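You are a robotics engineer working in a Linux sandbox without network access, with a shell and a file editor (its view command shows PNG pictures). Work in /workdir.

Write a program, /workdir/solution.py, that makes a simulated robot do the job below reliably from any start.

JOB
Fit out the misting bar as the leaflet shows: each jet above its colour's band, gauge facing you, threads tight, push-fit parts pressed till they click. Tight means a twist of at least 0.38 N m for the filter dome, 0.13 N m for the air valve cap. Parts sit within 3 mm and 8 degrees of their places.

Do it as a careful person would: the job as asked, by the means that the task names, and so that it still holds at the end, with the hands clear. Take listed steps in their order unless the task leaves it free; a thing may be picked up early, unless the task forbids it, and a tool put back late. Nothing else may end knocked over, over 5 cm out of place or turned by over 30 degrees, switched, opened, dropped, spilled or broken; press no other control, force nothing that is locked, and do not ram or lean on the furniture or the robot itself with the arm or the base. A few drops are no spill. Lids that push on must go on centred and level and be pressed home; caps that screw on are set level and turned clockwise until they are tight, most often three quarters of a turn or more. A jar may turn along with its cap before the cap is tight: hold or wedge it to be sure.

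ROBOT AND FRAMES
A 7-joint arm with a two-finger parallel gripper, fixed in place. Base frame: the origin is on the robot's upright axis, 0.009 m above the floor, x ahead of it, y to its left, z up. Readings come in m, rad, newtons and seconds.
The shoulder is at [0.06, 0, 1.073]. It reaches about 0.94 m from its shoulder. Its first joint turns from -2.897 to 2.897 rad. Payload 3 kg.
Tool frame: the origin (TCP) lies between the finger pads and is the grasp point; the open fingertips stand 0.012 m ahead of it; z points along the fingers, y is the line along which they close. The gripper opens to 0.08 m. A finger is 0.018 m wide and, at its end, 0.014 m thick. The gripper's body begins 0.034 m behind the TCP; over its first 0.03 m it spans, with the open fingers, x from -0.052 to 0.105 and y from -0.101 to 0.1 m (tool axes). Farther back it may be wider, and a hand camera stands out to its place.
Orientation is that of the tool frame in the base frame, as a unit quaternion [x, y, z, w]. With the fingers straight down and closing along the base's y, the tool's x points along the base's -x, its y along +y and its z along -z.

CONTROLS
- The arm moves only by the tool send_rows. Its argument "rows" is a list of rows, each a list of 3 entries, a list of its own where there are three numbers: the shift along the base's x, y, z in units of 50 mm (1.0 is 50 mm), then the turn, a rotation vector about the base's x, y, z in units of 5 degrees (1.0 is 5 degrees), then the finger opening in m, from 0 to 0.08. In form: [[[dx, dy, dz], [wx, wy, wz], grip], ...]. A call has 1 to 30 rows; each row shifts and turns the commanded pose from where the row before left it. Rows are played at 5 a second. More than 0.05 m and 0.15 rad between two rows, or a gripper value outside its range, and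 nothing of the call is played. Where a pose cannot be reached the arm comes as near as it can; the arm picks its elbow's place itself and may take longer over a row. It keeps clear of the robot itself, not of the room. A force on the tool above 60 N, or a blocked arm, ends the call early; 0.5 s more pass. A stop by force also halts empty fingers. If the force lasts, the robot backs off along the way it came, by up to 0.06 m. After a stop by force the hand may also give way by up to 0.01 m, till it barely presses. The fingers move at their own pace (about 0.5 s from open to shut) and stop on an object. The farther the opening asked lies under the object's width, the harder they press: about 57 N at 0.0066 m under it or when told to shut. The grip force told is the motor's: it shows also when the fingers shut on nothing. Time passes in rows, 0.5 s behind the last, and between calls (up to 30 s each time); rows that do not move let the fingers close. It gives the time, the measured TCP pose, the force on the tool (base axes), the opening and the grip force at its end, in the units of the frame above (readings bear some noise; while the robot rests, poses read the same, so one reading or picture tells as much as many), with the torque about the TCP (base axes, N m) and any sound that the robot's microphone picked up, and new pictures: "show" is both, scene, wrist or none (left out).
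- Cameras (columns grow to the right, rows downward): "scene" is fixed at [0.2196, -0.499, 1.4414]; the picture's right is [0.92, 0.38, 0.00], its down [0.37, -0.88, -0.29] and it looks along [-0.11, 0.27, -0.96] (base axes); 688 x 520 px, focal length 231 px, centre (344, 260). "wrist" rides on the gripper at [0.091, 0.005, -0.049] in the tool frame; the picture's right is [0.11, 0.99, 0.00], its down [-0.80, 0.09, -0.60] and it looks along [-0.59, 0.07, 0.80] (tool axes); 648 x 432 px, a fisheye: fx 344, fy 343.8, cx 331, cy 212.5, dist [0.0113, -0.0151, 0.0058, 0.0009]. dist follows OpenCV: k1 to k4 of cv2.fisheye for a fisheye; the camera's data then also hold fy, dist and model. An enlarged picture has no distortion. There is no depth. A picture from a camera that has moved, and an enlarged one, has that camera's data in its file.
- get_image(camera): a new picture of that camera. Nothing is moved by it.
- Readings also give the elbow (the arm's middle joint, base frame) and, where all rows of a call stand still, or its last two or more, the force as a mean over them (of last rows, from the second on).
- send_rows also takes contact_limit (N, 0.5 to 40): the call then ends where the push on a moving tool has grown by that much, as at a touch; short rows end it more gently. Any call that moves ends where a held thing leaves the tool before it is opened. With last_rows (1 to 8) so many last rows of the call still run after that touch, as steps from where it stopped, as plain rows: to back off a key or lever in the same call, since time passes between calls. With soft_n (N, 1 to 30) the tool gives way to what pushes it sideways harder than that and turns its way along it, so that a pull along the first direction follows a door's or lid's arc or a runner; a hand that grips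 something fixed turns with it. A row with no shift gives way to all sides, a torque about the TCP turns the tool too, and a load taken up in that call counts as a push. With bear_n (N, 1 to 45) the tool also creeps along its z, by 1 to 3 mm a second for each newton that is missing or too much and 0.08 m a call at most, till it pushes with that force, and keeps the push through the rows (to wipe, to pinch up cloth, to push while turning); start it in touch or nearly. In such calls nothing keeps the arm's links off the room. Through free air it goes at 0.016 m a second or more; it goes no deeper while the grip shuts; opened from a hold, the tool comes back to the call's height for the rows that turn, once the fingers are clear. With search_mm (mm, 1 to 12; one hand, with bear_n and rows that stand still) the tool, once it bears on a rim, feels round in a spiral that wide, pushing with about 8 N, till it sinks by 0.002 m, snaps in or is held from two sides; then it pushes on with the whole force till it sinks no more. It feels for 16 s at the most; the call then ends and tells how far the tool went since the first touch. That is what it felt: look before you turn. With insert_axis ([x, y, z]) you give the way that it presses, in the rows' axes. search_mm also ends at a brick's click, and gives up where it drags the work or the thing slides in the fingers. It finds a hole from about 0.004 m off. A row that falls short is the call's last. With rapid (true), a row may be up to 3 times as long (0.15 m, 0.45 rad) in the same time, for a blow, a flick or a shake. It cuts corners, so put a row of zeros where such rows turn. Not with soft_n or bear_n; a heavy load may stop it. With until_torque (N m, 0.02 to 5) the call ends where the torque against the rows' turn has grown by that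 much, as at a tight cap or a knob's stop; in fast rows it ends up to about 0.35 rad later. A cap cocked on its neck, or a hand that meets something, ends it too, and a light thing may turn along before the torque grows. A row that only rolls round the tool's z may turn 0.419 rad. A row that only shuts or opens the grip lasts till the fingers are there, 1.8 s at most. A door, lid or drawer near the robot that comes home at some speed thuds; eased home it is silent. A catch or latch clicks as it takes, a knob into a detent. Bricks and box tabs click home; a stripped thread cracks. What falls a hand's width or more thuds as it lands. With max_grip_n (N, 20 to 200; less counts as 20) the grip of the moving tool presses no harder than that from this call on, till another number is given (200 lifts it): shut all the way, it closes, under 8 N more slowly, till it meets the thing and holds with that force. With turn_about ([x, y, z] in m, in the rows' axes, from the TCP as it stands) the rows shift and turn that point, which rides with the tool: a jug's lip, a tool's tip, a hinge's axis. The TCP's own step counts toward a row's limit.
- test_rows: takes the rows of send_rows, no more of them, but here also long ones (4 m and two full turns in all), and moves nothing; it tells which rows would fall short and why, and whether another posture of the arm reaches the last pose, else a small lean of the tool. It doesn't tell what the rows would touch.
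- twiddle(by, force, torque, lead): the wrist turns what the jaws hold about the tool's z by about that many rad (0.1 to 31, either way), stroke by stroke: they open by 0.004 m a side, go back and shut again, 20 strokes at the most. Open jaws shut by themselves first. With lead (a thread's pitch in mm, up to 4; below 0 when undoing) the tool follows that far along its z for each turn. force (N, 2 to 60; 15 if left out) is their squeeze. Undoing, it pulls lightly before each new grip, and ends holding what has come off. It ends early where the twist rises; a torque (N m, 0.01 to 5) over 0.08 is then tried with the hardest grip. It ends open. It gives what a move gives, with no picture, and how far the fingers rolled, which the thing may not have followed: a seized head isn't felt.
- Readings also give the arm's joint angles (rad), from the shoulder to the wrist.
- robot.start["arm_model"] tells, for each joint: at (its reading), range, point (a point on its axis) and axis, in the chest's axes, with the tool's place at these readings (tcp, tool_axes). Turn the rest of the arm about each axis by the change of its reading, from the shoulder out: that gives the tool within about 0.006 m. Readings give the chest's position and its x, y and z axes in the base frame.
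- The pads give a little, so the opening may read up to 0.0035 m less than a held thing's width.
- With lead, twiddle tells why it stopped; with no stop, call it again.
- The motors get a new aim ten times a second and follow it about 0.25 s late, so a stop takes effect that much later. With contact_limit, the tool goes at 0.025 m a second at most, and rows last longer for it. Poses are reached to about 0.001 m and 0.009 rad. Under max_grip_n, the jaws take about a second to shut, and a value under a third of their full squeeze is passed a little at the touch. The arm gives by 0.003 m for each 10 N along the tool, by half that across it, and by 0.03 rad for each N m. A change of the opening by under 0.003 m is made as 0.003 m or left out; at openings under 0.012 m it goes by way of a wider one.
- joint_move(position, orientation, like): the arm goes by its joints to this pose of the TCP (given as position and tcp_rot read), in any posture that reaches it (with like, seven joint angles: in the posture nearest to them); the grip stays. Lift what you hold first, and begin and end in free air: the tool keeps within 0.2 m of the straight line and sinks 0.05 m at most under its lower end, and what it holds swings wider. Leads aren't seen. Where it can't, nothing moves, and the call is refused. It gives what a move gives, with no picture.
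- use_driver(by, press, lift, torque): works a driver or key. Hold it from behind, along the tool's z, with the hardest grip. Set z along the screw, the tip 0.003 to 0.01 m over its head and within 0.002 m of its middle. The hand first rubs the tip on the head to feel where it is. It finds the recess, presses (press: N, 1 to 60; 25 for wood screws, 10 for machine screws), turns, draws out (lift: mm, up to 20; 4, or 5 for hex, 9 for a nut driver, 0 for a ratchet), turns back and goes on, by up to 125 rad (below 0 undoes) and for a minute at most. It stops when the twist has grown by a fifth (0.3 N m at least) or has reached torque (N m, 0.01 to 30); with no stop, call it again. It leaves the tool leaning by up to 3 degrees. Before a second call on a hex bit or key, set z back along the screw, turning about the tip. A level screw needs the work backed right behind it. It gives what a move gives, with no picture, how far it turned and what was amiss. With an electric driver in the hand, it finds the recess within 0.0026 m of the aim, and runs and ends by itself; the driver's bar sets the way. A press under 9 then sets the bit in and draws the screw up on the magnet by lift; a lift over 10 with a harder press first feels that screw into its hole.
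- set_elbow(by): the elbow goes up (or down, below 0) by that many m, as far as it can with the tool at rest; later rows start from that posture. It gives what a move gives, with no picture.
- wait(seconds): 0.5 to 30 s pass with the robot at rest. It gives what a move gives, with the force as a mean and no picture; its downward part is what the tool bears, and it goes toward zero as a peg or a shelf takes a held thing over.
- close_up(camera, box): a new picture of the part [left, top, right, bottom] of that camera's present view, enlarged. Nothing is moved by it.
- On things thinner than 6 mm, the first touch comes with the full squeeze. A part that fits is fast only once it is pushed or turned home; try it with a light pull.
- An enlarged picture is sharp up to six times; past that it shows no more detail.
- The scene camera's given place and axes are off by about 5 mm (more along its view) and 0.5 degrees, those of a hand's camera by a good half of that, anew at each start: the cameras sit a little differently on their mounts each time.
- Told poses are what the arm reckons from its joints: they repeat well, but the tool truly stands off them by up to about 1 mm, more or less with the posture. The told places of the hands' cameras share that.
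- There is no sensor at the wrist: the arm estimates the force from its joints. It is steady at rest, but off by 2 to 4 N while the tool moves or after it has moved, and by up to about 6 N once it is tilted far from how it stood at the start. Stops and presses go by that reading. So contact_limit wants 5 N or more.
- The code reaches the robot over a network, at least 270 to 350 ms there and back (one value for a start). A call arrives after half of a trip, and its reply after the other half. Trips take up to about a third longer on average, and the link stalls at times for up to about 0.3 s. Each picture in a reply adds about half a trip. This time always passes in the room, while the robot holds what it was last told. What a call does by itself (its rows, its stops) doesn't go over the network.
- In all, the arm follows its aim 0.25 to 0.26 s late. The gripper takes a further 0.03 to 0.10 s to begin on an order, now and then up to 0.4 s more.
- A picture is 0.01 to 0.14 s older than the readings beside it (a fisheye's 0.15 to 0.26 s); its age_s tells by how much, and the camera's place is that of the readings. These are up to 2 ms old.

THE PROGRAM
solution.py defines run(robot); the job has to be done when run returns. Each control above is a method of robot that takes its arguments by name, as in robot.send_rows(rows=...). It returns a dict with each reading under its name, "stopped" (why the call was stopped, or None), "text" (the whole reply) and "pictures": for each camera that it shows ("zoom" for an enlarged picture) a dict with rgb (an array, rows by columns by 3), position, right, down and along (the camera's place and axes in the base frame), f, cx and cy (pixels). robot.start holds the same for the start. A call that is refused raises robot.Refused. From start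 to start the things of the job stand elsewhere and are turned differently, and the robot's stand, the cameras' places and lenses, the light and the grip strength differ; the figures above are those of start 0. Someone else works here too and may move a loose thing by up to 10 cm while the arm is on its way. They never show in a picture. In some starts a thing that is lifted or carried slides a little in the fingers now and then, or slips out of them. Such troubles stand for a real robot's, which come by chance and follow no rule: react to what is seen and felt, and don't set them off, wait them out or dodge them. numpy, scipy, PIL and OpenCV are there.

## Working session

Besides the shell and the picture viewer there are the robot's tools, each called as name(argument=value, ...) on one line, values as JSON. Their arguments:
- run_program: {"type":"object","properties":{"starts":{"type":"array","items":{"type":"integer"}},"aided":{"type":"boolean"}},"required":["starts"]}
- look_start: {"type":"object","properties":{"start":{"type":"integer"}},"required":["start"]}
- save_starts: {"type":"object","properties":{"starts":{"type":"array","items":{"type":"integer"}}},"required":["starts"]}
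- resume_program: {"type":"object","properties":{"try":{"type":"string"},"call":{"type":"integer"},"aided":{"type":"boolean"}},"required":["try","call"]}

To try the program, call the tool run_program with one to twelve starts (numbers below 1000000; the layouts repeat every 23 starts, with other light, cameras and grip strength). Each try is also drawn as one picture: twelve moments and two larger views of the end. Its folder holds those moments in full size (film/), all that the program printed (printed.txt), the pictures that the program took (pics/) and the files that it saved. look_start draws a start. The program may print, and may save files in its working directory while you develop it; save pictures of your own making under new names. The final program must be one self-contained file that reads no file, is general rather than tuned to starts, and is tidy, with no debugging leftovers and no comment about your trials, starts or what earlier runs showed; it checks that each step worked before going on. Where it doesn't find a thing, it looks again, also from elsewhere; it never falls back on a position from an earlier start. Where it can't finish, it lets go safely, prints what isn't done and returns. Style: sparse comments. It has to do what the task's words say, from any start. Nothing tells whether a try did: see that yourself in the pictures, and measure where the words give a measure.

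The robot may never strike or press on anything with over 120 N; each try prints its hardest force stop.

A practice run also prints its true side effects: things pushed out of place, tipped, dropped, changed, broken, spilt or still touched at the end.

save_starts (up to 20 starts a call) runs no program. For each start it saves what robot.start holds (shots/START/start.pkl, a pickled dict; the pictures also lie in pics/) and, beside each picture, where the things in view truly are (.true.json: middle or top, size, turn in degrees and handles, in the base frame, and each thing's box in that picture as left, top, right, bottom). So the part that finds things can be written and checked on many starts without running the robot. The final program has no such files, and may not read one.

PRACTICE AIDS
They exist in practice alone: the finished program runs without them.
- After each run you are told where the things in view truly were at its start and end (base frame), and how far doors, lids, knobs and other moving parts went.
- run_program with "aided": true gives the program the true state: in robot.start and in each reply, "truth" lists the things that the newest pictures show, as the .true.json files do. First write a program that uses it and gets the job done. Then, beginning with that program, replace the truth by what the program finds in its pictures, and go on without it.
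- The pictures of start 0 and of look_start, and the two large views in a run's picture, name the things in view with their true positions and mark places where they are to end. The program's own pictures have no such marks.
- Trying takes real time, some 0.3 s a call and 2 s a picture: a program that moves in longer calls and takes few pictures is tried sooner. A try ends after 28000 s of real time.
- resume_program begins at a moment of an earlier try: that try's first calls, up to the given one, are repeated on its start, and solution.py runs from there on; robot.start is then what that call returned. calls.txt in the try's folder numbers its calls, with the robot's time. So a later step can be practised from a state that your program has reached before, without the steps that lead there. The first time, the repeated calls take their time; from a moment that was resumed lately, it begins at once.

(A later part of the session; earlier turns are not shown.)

```bash
cd /workdir && ls -la . src dev && wc -l src/*.py dev/*.py && cat src/a_geom.py src/b_lathe.py
```

```text
.:
total 76
drwxr-xr-x  8 agent agent  4096 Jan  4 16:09 .
drwxr-xr-x 22 root  root   4096 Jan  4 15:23 ..
drwxr-xr-x  2 agent agent  4096 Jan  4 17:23 dev
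drwxr-xr-x  2 agent agent  4096 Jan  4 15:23 pics
drwxr-xr-x 40 agent agent  4096 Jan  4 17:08 runs
drwxr-xr-x 34 agent agent  4096 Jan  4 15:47 shots
-rw-r--r--  1 agent agent 35265 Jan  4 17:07 solution.py
drwxr-xr-x  2 agent agent  4096 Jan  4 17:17 src
drwxr-xr-x  3 agent agent  4096 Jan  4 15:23 start0

dev:
total 188
drwxr-xr-x 2 agent agent  4096 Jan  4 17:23 .
drwxr-xr-x 8 agent agent  4096 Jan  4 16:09 ..
-rw-r--r-- 1 agent agent  3278 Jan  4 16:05 base0.py
-rw-r--r-- 1 agent agent  6895 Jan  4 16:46 cal.pkl
-rw-r--r-- 1 agent agent   350 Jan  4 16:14 cal7.pkl
-rw-r--r-- 1 agent agent 71078 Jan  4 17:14 col.pkl
-rw-r--r-- 1 agent agent   561 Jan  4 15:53 e1.py
-rw-r--r-- 1 agent agent   963 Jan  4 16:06 e2.py
-rw-r--r-- 1 agent agent  2124 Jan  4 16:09 e3.py
-rw-r--r-- 1 agent agent   499 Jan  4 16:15 e4.py
-rw-r--r-- 1 agent agent  1961 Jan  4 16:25 e5.py
-rw-r--r-- 1 agent agent  1782 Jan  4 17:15 lib.py
-rw-r--r-- 1 agent agent  3298 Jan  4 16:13 meas.py
-rw-r--r-- 1 agent agent  1873 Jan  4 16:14 meas1.py
-rw-r--r-- 1 agent agent  4020 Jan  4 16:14 meas2.py
-rw-r--r-- 1 agent agent  2865 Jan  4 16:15 meas3.py
-rw-r--r-- 1 agent agent  1025 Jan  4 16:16 meas4.py
-rw-r--r-- 1 agent agent   727 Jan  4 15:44 mont.py
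-rw-r--r-- 1 agent agent   810 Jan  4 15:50 summ.py
-rw-r--r-- 1 agent agent   518 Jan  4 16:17 t1.py
-rw-r--r-- 1 agent agent   865 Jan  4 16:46 t2.py
-rw-r--r-- 1 agent agent   573 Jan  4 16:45 t3.py
-rw-r--r-- 1 agent agent  2186 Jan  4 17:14 t4.py
-rw-r--r-- 1 agent agent  1548 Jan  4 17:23 t5.py
-rw-r--r-- 1 agent agent  1134 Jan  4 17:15 white.pkl
-rw-r--r-- 1 agent agent  2778 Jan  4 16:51 x0.py
-rw-r--r-- 1 agent agent  1541 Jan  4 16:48 x1.py
-rw-r--r-- 1 agent agent  1959 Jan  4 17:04 x2.py
-rw-r--r-- 1 agent agent   365 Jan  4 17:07 x3.py

src:
total 72
drwxr-xr-x 2 agent agent  4096 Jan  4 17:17 .
drwxr-xr-x 8 agent agent  4096 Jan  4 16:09 ..
-rw-r--r-- 1 agent agent  1950 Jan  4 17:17 a_geom.py
-rw-r--r-- 1 agent agent  4872 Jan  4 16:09 b_lathe.py
-rw-r--r-- 1 agent agent 10869 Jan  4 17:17 c_view.py
-rw-r--r-- 1 agent agent  3813 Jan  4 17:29 d_models.py
-rw-r--r-- 1 agent agent  4953 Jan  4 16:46 e_bar.py
-rw-r--r-- 1 agent agent 16408 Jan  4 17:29 f_bench.py
-rw-r--r-- 1 agent agent  6975 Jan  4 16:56 g_arm.py
   84 src/a_geom.py
   95 src/b_lathe.py
  228 src/c_view.py
   62 src/d_models.py
   89 src/e_bar.py
  289 src/f_bench.py
  148 src/g_arm.py
   60 dev/base0.py
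    9 dev/e1.py
   18 dev/e2.py
   28 dev/e3.py
   10 dev/e4.py
   38 dev/e5.py
   37 dev/lib.py
   56 dev/meas.py
   29 dev/meas1.py
   44 dev/meas2.py
   34 dev/meas3.py
   12 dev/meas4.py
   14 dev/mont.py
   14 dev/summ.py
    7 dev/t1.py
   13 dev/t2.py
   10 dev/t3.py
   34 dev/t4.py
   20 dev/t5.py
   34 dev/x0.py
   23 dev/x1.py
   26 dev/x2.py
    6 dev/x3.py
 1571 total
"""Fits out the misting bar: finds each part with the hand camera, stands it upright and seats it."""
from functools import lru_cache
from itertools import permutations

import cv2
import numpy as np
from scipy.optimize import least_squares
from scipy.spatial.transform import Rotation

MM = 0.001
EX, EY, UP = np.eye(3)


# ---------------------------------------------------------------- geometry

def unit(v):
    v = np.asarray(v, float)
    return v / (np.linalg.norm(v, axis=-1, keepdims=True) + 1e-12)


def norm(v):
    return float(np.linalg.norm(v))


def turn(rotvec):
    return cv2.Rodrigues(np.asarray(rotvec, float))[0]


def rotvec(R):
    return Rotation.from_matrix(R).as_rotvec()


def angle(a, b):
    return float(np.arctan2(norm(np.cross(a, b)), np.dot(a, b)))


def swing(a, b):
    """The shortest rotation that takes direction a to direction b."""
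    axis = np.cross(a, b)
    if norm(axis) < 1e-9:
        axis = np.cross(a, EX if abs(a[0]) < 0.9 else EY)
    return turn(unit(axis) * angle(a, b))


def heading(azimuth):
    return np.array([np.cos(azimuth), np.sin(azimuth), 0.0])


def azimuth(v):
    return float(np.arctan2(v[1], v[0]))


def wrap(a):
    return (a + np.pi) % (2 * np.pi) - np.pi


class Pose:
    def __init__(self, p=(0, 0, 0), R=None):
        self.p = np.array(p, float)
        self.R = np.eye(3) if R is None else np.array(R, float)

    def __mul__(self, other):
        return Pose(self.p + self.R @ other.p, self.R @ other.R)

    def __call__(self, points):
        return np.asarray(points) @ self.R.T + self.p

    @property
    def axis(self):
        return self.R[:, 2]

    def inv(self):
        return Pose(-self.p @ self.R, self.R.T)

    def local(self, points):
        return (np.asarray(points) - self.p) @ self.R

    def shifted(self, d):
        return Pose(self.p + d, self.R)

    def turned(self, R, about):
        return Pose(about + R @ (self.p - about), R @ self.R)


class Lathe:
    """A turned solid. The profile is (radius, height) in mm, counter-clockwise round the material;
    creases are the corners that also show where they are not on the outline."""

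    def __init__(self, profile, creases=(), place=None, scale=1.0):
        self.v = np.array(profile, float) * MM * scale
        self.creases = list(creases)
        place = place or Pose()
        self.place = Pose(place.p * scale, place.R)
        self.d = np.roll(self.v, -1, 0) - self.v
        self.n = unit(np.stack([self.d[:, 1], -self.d[:, 0]], 1))

    def crossings(self, P, D):
        """Distances along the rays P + t D at which they pass the surface (nan where they don't)."""
        (r0, h0), (dr, dh) = self.v.T, self.d.T
        flat = np.abs(dh) < 1e-6
        k = dr / np.where(flat, 1, dh)
        pz, dz = P[:, 2:], D[:, 2:]
        pp, pd, dd = [(a[:, :2] * b[:, :2]).sum(1, keepdims=True) for a, b in ((P, P), (P, D), (D, D))]
        rp = r0 + k * (pz - h0)
        a, b, c = dd - (k * dz) ** 2, pd - rp * k * dz, pp - rp ** 2
        with np.errstate(all="ignore"):
            root = np.sqrt(b * b - a * c)
            hits = []
            for t in ((-b + root) / a, (-b - root) / a):
                u = (pz + t * dz - h0) / dh
                hits.append(np.where(~flat & (u >= 0) & (u <= 1), t, np.nan))
            t = (h0 - pz) / dz
            u = (np.sqrt(pp + 2 * t * pd + t * t * dd) - r0) / dr
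            hits.append(np.where(flat & (u >= 0) & (u <= 1), t, np.nan))
        return np.concatenate(hits, 1)

    def edges(self, eye, step):
        """Points, tangents and outward normals of the edges that may show from eye."""
        er, phi = np.hypot(eye[0], eye[1]), azimuth(eye)
        rows = []
        for i, ((r, h), d, n) in enumerate(zip(self.v, self.d, self.n)):
            before = self.n[i - 1]
            if r > 0:
                t = np.linspace(-np.pi, np.pi, max(12, int(2 * np.pi * r / step)), endpoint=False)
                a, b = [m[0] * (er * np.cos(t) - r) + m[1] * (eye[2] - h) > 0 for m in (before, n)]
                convex = before[0] * n[1] - before[1] * n[0] > 0
                t = t[((a != b) & convex) | (a & b & (i in self.creases))]
                rows.append(np.column_stack([t, np.tile([r, h, 0, 0, 1, *unit(before + n), i], (len(t), 1))]))
            if abs(n[0]) > 1e-3 and max(r, r + d[0]) > 0:
                cos = (r - n[1] * (eye[2] - h) / n[0]) / max(er, 1e-6)
                count = int(np.hypot(*d) / step + 0.5)
                if abs(cos) < 1 and count:
                    u = (np.arange(count) + 0.5) / count
                    for t in (np.arccos(cos), -np.arccos(cos)):
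                        rows.append(np.column_stack([np.full(count, t), r + u * d[0], h + u * d[1],
                                                     np.tile([*unit(d), 0, *n], (count, 1)), i + u]))
        t, r, h, tr, th, around, nr, nh, where = np.concatenate(rows).T
        c, s = np.cos(t + phi), np.sin(t + phi)
        return (np.stack([r * c, r * s, h], 1), np.stack([tr * c - around * s, tr * s + around * c, th], 1),
                np.stack([nr * c, nr * s, nh], 1), where)

    def surface(self, step):
        points = []
        for v, d in zip(self.v, self.d):
            for u in np.arange(0, 1, step / max(np.hypot(*d), step)):
                r, h = v + u * d
                t = np.linspace(0, 2 * np.pi, int(2 * np.pi * r / step) + 1, endpoint=False)
                points.append(np.stack([r * np.cos(t), r * np.sin(t), np.full(len(t), h)], 1))
        return self.place(np.concatenate(points))


class Shape:
    """One or more turned solids in one frame; z is the way up once fitted."""

    def __init__(self, *lathes):
        self.lathes = lathes
        self.points = np.concatenate([lathe.surface(3 * MM) for lathe in lathes])
        low, self.height = self.points[:, 2].min(), self.points[:, 2].max()
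        self.middle = UP * (low + self.height) / 2
        self.radius = np.hypot(*self.points[:, :2].T).max()
        self.reach = np.linalg.norm(self.points - self.middle, axis=1).max()

    def crossings(self, P, eye):
        D = unit(eye - P)
        return np.concatenate([l.crossings(l.place.local(P), D @ l.place.R) for l in self.lathes], 1)

    def edges(self, eye, step):
        """Visible edge points, their tangents and normals, and which of them lie on the outline."""
        found = []
        for k, lathe in enumerate(self.lathes):
            P, T, N, where = lathe.edges(lathe.place.local(eye), step)
            found.append((lathe.place(P), T @ lathe.place.R.T, N @ lathe.place.R.T, where + 100 * k))
        P, T, N, where = [np.concatenate(x) for x in zip(*found)]
        t = self.crossings(P + N * 0.05 * MM, eye)
        seen = ~(t > 0).any(1)
        self.where = where[seen]
        return P[seen], T[seen], N[seen], ~(t[seen] < 0).any(1)
```

```bash
cd /workdir && cat src/c_view.py src/d_models.py
```

```text
# ---------------------------------------------------------------- pictures

FINE = (2 * MM, 1.2 * MM, 0.7 * MM)


class View:
    """A picture with its camera. mount is the hand camera's correction (shift, turn) in tool axes."""

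    def __init__(self, pic, tool=None, mount=None, opening=0.08):
        self.rgb = pic["rgb"]
        self.f = np.array([pic["f"], pic.get("fy", pic["f"])])
        self.c = np.array([pic["cx"], pic["cy"]])
        self.dist = np.array(pic["dist"]) if pic.get("model") == "fisheye" else None
        self.told = Pose(pic["position"], np.array([pic["right"], pic["down"], pic["along"]]).T)
        self.size = np.array(self.rgb.shape[1::-1])
        self.tool, self.opening, self.cam = tool, opening, self.told
        self.cache = {}
        if mount is not None:
            self.remount(mount)

    def remount(self, mount):
        R = self.tool.R
        self.cam = Pose(self.told.p + R @ mount[:3], turn(R @ mount[3:]) @ self.told.R)

    def bend(self, t):
        return 1 + sum(k * t ** (2 * i + 2) for i, k in enumerate(self.dist))

    def project(self, points):
        d = self.cam.local(points)
        if self.dist is None:
            xy = d[..., :2] / np.maximum(d[..., 2:], 1e-4)
        else:
            r = np.linalg.norm(d[..., :2], axis=-1, keepdims=True) + 1e-12
            t = np.arctan2(r, d[..., 2:])
            xy = d[..., :2] / r * t * self.bend(np.minimum(t, 1.4))
        return xy * self.f + self.c - 0.5

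    def ray(self, uv):
        xy = (np.asarray(uv, float) + 0.5 - self.c) / self.f
        z = np.ones_like(xy[..., :1])
        if self.dist is not None:
            t = r = np.linalg.norm(xy, axis=-1, keepdims=True) + 1e-12
            for _ in range(6):
                t = r / self.bend(t)
            xy, z = xy / r * np.sin(t), np.cos(t)
        return unit(np.concatenate([xy, z], -1) @ self.cam.R.T)

    def at_height(self, uv, z):
        d = self.ray(uv)
        return self.cam.p + d * (z - self.cam.p[2]) / np.minimum(d[..., 2:], -1e-3)

    def inside(self, uv, margin=0):
        return np.all((uv >= margin) & (uv <= self.size - 1 - margin), axis=-1)

    def centrality(self, uv):
        return 1 - 0.5 * np.abs(2 * uv / self.size - 1).max() ** 4

    def covers(self, part, uv):
        middle = part.pose(part.shape.middle)
        return norm(self.project(middle) - uv) * self.pixel(middle) < part.shape.radius

    def pixel(self, point):
        """The size of a pixel at that point, in m."""
        return norm(point - self.cam.p) / self.f[0]

    def smooth(self, sigma):
        if sigma not in self.cache:
            self.cache[sigma] = cv2.GaussianBlur(self.rgb.astype(np.float32), (0, 0), sigma)
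        return self.cache[sigma]


def sample(image, uv):
    uv = np.asarray(uv, np.float32)
    flat = uv.reshape(len(uv), -1, 2)
    out = cv2.remap(image, flat, None, cv2.INTER_LINEAR, borderMode=cv2.BORDER_REPLICATE)
    return out.reshape(uv.shape[:-1] + image.shape[2:])


def hidden(points, eye, others):
    """Which points lie behind one of the (shape, pose) pairs."""
    out = np.zeros(len(points), bool)
    for shape, pose in others:
        middle = pose(shape.middle) - eye
        near = np.linalg.norm(np.cross(unit(points - eye), middle), axis=1) < shape.reach
        if near.any():
            out[near] |= (shape.crossings(pose.local(points[near]), pose.local(eye)) > 0.3 * MM).any(1)
    return out


def behind_hand(view, points):
    if view.tool is None or not len(points):
        return np.zeros(len(points), bool)
    eye, ends = view.tool.local(view.cam.p), view.tool.local(points)
    out = np.zeros(len(points), bool)
    near = unit(ends - eye)[:, 0] < -0.6
    rays = ends[near] - eye + 1e-12
    for low, high in hand_boxes(view.opening)[:SEEN_BOXES]:
        a, b = (low - 0.7 * MM - eye) / rays, (high + 0.7 * MM - eye) / rays
        out[near] |= np.maximum(np.minimum(a, b).max(1), 0) < np.minimum(np.maximum(a, b).min(1), 1)
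    return out


class Match:
    """A shape's edges in one view, each with the strongest picture edges within reach (m) of it."""

    def __init__(self, view, shape, pose, reach, others=()):
        self.view = view
        self.pixel = view.pixel(pose(shape.middle))
        step = max(shape.reach / 28, 1.5 * self.pixel)
        P, T, N, outline = shape.edges(pose.local(view.cam.p), step)
        W = pose(P)
        uv = view.project(W)
        keep = view.inside(uv, 4) & ~behind_hand(view, W) & ~hidden(W, view.cam.p, others)
        self.where = shape.where[keep]
        self.share = keep.mean()
        self.P, self.outline, self.uv = P[keep], outline[keep], uv[keep]
        self.count = int(keep.sum())
        if not self.count:
            return
        t = unit(view.project(pose(self.P + 1e-5 * T[keep])) - self.uv)
        n = t[:, ::-1] * [1, -1]
        self.n = n * np.sign(((view.project(pose(self.P + 1e-5 * N[keep])) - self.uv) * n).sum(1) + 1e-12)[:, None]
        span = max(reach / self.pixel, 3.5)
        blur = 0.8 if span < 14 else 1.5 if span < 40 else 3.0
        stride = blur * 0.6
        along = np.arange(-int(span / stride) - 2, int(span / stride) + 3) * stride
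        line = self.uv[:, None] + along[:, None] * self.n[:, None]
        rgb = sum(sample(view.smooth(blur), line + k * 1.6 * blur * t[:, None]) for k in (-1, 0, 1)) / 3
        d = rgb[:, 2:] - rgb[:, :-2]
        grey = d.mean(2, keepdims=True)
        g = np.sqrt(grey[..., 0] ** 2 + 2 * ((d - grey) ** 2).sum(2))
        a, b, c = g[:, :-2], g[:, 1:-1], g[:, 2:]
        strength = np.where((b > a) & (b >= c), b / (rgb[:, 2:-2].mean(2) + 25), 0)
        best = np.argsort(-strength, 1)[:, :3]
        a, b, c, self.strength = [np.take_along_axis(x, best, 1) for x in (a, b, c, strength)]
        self.offset = along[2:-2][best] + stride * np.clip(0.5 * (a - c) / np.minimum(a - 2 * b + c, -1e-6), -1, 1)
        self.weight = (np.clip((self.strength - 0.012) / 0.05, 0, 1)
                       * np.sqrt(self.strength / (self.strength[:, :1] + 1e-9)))

    def moved(self, pose):
        return ((self.view.project(pose(self.P)) - self.uv) * self.n).sum(1)

    def support(self, slack=0.35 * MM):
        width = max(slack / self.pixel, 0.8)
        return (np.sqrt(self.weight) * np.exp(-0.5 * (self.offset / width) ** 4)).max(1)


def align(scene, prior, reaches, others=()):
    """Finds the numbers x for which scene(x), a list of (view, shape, pose), lies on the pictures' edges."""
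    prior = np.array(prior, float)
    x = np.zeros(len(prior))
    for reach in reaches:
        matches = [Match(view, shape, pose, reach, others) for view, shape, pose in scene(x)]
        used = [m for m in matches if m.count]
        if not used:
            break
        columns = []
        for nudge in np.diag(prior * 1e-3):
            columns.append(np.concatenate([m.moved(s[2]) for m, s in zip(matches, scene(x + nudge)) if m.count]) * 1e3)
        J = np.array(columns).T
        offset, weight = [np.concatenate([getattr(m, k) for m in used]) for k in ("offset", "weight")]
        pixel = np.concatenate([np.full(m.count, m.pixel) for m in used])
        step = np.zeros(len(x))
        for narrow in (0.7, 0.5, 0.4, 0.3, 0.25, 0.2):
            sigma = np.maximum(reach * narrow / pixel, 0.7)
            w = weight * np.exp(-0.5 * ((offset - (J @ step)[:, None]) / sigma[:, None]) ** 2)
            w /= (w.sum(1, keepdims=True) + 0.15) * 4 * sigma[:, None] ** 2
            step = np.linalg.solve(J.T @ (J * w.sum(1)[:, None]) + np.eye(len(x)), J.T @ (w * offset).sum(1) - x / prior)
        x = x + step * prior
    return x


def fit(views, shape, pose, spread, others=(), reaches=FINE, axes=np.eye(3)):
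    """The pose, shifted and turned onto the pictures' edges by about spread (m and rad along the axes)."""
    def moved(x):
        return pose.turned(turn(axes @ x[3:]), pose(shape.middle)).shifted(axes @ x[:3])

    return moved(align(lambda x: [(view, shape, moved(x)) for view in views], spread, reaches, others))


class Hunt:
    """Slides a shape's edges over a coarse crop of a view, up to radius (m) from a point."""

    def __init__(self, view, shape, point, radius, tint=None, others=()):
        self.view, self.shape, self.others = view, shape, others
        pixel = view.pixel(point)
        self.cell = max(min(shape.reach / 24, shape.radius / 9), pixel)
        self.k = self.cell / pixel
        self.slide = int(radius / self.cell) + 1
        half = self.slide + int(1.9 * shape.reach / self.cell) + 4
        self.size = 2 * half + 1
        self.corner = view.project(point) - half * self.k
        uv = self.corner + np.stack(np.meshgrid(*[np.arange(self.size)] * 2), -1) * self.k
        rgb = sample(view.smooth(0.8 if self.k < 2.5 else 1.5 if self.k < 5 else 3.0), uv)
        seen = view.inside(uv, self.k).astype(np.float32)
        gy, gx = np.gradient(rgb, axis=(0, 1))
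        ty, tx = np.gradient(tint(rgb).astype(np.float32)) if tint else (0 * seen, 0 * seen)
        level = rgb.mean(2) + 25
        turns = np.arange(16) * np.pi / 8
        slopes = []
        for a in turns[:8]:
            d = gx * np.float32(np.cos(a)) + gy * np.float32(np.sin(a))
            grey = d.mean(2, keepdims=True)
            slopes.append(np.sqrt(grey[..., 0] ** 2 + 2 * ((d - grey) ** 2).sum(2)) / level)
        edges = [np.maximum(slopes[i] - 1.5 * slopes[i - 4], 0) / (slopes[i] + 0.035) * seen for i in range(8)] * 2
        steps = [np.clip(-2.2 * (tx * np.cos(a) + ty * np.sin(a)), -0.3, 1) * seen for a in turns]
        outlines = [(e + s) / 2 for e, s in zip(edges, steps)] if tint else edges
        self.maps = [cv2.GaussianBlur(m.astype(np.float32), (0, 0), 0.6) for m in edges + outlines]

    def best(self, pose):
        """The best score of the shape turned like pose, and the pixel of its middle there."""
        view, width = self.view, 2 * self.slide + 1
        P, T, N, outline = self.shape.edges(pose.local(view.cam.p), 1.6 * self.cell)
        uv = view.project(pose(P))
        n = (view.project(pose(P + 1e-5 * T)) - uv)[:, ::-1] * [1, -1]
        n *= np.sign(((view.project(pose(P + 1e-5 * N)) - uv) * n).sum(1) + 1e-18)[:, None]
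        index = np.round(np.arctan2(n[:, 1], n[:, 0]) * 8 / np.pi).astype(int) % 16 + 16 * outline
        at = np.round((uv - self.corner) / self.k).astype(int) - self.slide
        keep = ((at >= 0) & (at + width <= self.size)).all(1)
        keep &= ~behind_hand(view, pose(P)) & ~hidden(pose(P), view.cam.p, self.others)
        total = np.zeros((width, width), np.float32)
        for (u, v), i in zip(at[keep], index[keep]):
            total += self.maps[i][v:v + width, u:u + width]
        _, score, _, spot = cv2.minMaxLoc(total)
        return (score / max(keep.sum(), 0.5 * len(keep)),
                view.project(pose(self.shape.middle)) + (np.array(spot) - self.slide) * self.k)


# ---------------------------------------------------------------- the hand, the bar and the parts

SEEN_BOXES = 7
PAD_NOTCH = np.array([8.8, 0, 3.2]) * MM
BENCH_HEIGHT = 0.735
PORT_X, PORT_TOP = np.array([0, 65, 130, 195]), 56
FIXTURES = {"gauge port": (-65, 58), "head": (-135, 70), "valve": (260, 78)}
PLATE = np.array([[-205, -44, 0], [314, 44, 8]])
RACK = np.array([[-115, -85, 0], [115, 25, 16]])
BOARD, BOARD_HOLE = np.array([[-40, -35, 0], [110, 35, 16]]), np.array([80, 0, 16])
ROUGHNESS = {"dome": 1.0 * MM, "cap": 0.7 * MM, "gauge": 0.6 * MM}
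HOLDER_LEVEL = {"riser": 5, "ring": 25, "jet": 7}
SEARCH_ORDER = ("dome", "cap", "ring", "cartridge", "float", "gauge", "riser", "jet", "spreader")
COLOURS = ("blue", "orange", "green", "red")
ALONG_X = turn(EY * np.pi / 2)
ALONG_Y = turn(-EX * np.pi / 2)

PROFILES = {
    "port": [([(0, -11), (10.8, -11), (10.8, -3), (10, -3), (10, -1), (9, 0), (5, 0), (4.15, -0.9), (4.15, -10),
               (0, -10)], [3, 7])],
    "pipe": [([(0, -210), (15, -210), (15, 306), (0, 306)], [], Pose(UP * 28 * MM, ALONG_X))],
    "holder": [([(0, 0), (30, 0), (30, 16), (0, 16)], [])],
    "peg": [([(0, -9), (23.5, -9), (23.5, 0), (20.3, 0), (20.3, 5), (19, 6.5), (0, 6.5)], [])],
    "gauge port": [([(0, -12), (11, -12), (11, -1), (10, 0), (6.8, 0), (5.93, -0.9), (5.93, -11), (0, -11)], [5])],
    "head": [([(0, -62), (27, -62), (27, -13), (26, -12), (21.5, -12), (21.5, -1.5), (20, 0), (17, 0), (15.5, -1.5),
               (15.5, -10), (0, -10)], [2, 5, 8])],
    "valve": [([(0, -35), (15, -35), (15, -1), (14, 0), (12, 0), (10.9, -1), (10.9, -30), (0, -30)], [5])],
    "float": [([(0, 0), (8, 0), (10, 2), (10, 34), (8, 36), (0, 36)], [])],
    "ring": [([(22.4, 0), (26.4, 0), (26.4, 3.5), (22.4, 3.5)], [])],
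    "cartridge": [([(11.5, 0), (14, 0), (15, 1), (15, 5), (14.3, 5), (14.3, 28), (15, 28), (15, 32), (14.3, 32),
                    (14.3, 55), (15, 55), (15, 59), (14, 60), (11.5, 60)], [0, 4, 5, 8, 9, 13])],
    "cap": [([(15.5, 0), (19, 0), (19, 18.7), (15, 24.6), (2.9, 24.6), (2.9, 21.5), (13, 21.5), (15.5, 17)], [0, 4])],
    "dome": [([(22, 0), (26, 0), (26, 13.3), (24.3, 15.5), (23.4, 57), (18.5, 64.3), (0, 64.3), (0, 61), (17, 61),
               (22, 13)], [0])],
    "gauge": [([(0, 0), (4.8, 0), (5.75, 1), (5.75, 12), (8.7, 12), (8.7, 24), (0, 24)], []),
              ([(0, -11), (20.6, -11), (22, -9.6), (22, 9.6), (20.6, 11), (0, 11)], [1, 4], Pose(UP * 44 * MM, ALONG_Y))],
    "riser": [([(0, 0), (3.2, 0), (4, 0.8), (4, 11), (7.5, 11), (7.5, 14), (6, 15), (6, 63), (8, 66), (8, 78), (7, 79),
                (4.9, 79), (4.1, 78.2), (4.1, 69), (0, 69)], [12])],
    "jet": [([(0, 0), (3.2, 0), (4, 0.8), (4, 9), (8.6, 9), (8.6, 21.2), (7.1, 23), (3, 23), (3, 30), (2.2, 31),
              (0, 31)], [])],
    "spreader": [([(3.1, 0), (7.3, 0), (7.3, 14), (10.5, 16), (10.5, 17.8), (0, 17.8), (0, 9), (3.1, 9)], [0, 4])],
}


@lru_cache
def make_shapes(scale):
    return {name: Shape(*[Lathe(*spec, scale=scale) for spec in specs]) for name, specs in PROFILES.items()}


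def hand_boxes(opening):
    """The hand as boxes (low corner, high corner) in tool axes; the fingertips come first."""
    w = opening / 2 / MM
    boxes = []
    for x, y0, y1, z0, z1 in ((9, 0, 13.5, -5, 12), (9.5, 5, 20, -15, -5), (10.5, 8, 26, -34, -15)):
        boxes += [((-x, w + y0, z0), (x, w + y1, z1)), ((-x, -w - y1, z0), (x, -w - y0, z1))]
    boxes += [((-19, -101, -55), (19, 101, -35)), ((-26, -104, -104), (26, 104, -55)),
              ((-53, -16, -81), (0, 16, -42)), ((66, -20, -84), (96, 20, -44)), ((96, -20, -84), (108, 20, -55)),
              ((25, -10, -100), (70, 10, -62)), ((-46, -46, -260), (46, 46, -88)),
              ((-85, -75, -175), (0, 0, -120)), ((-70, -70, -270), (70, 70, -160))]
    return np.array(boxes) * MM
```

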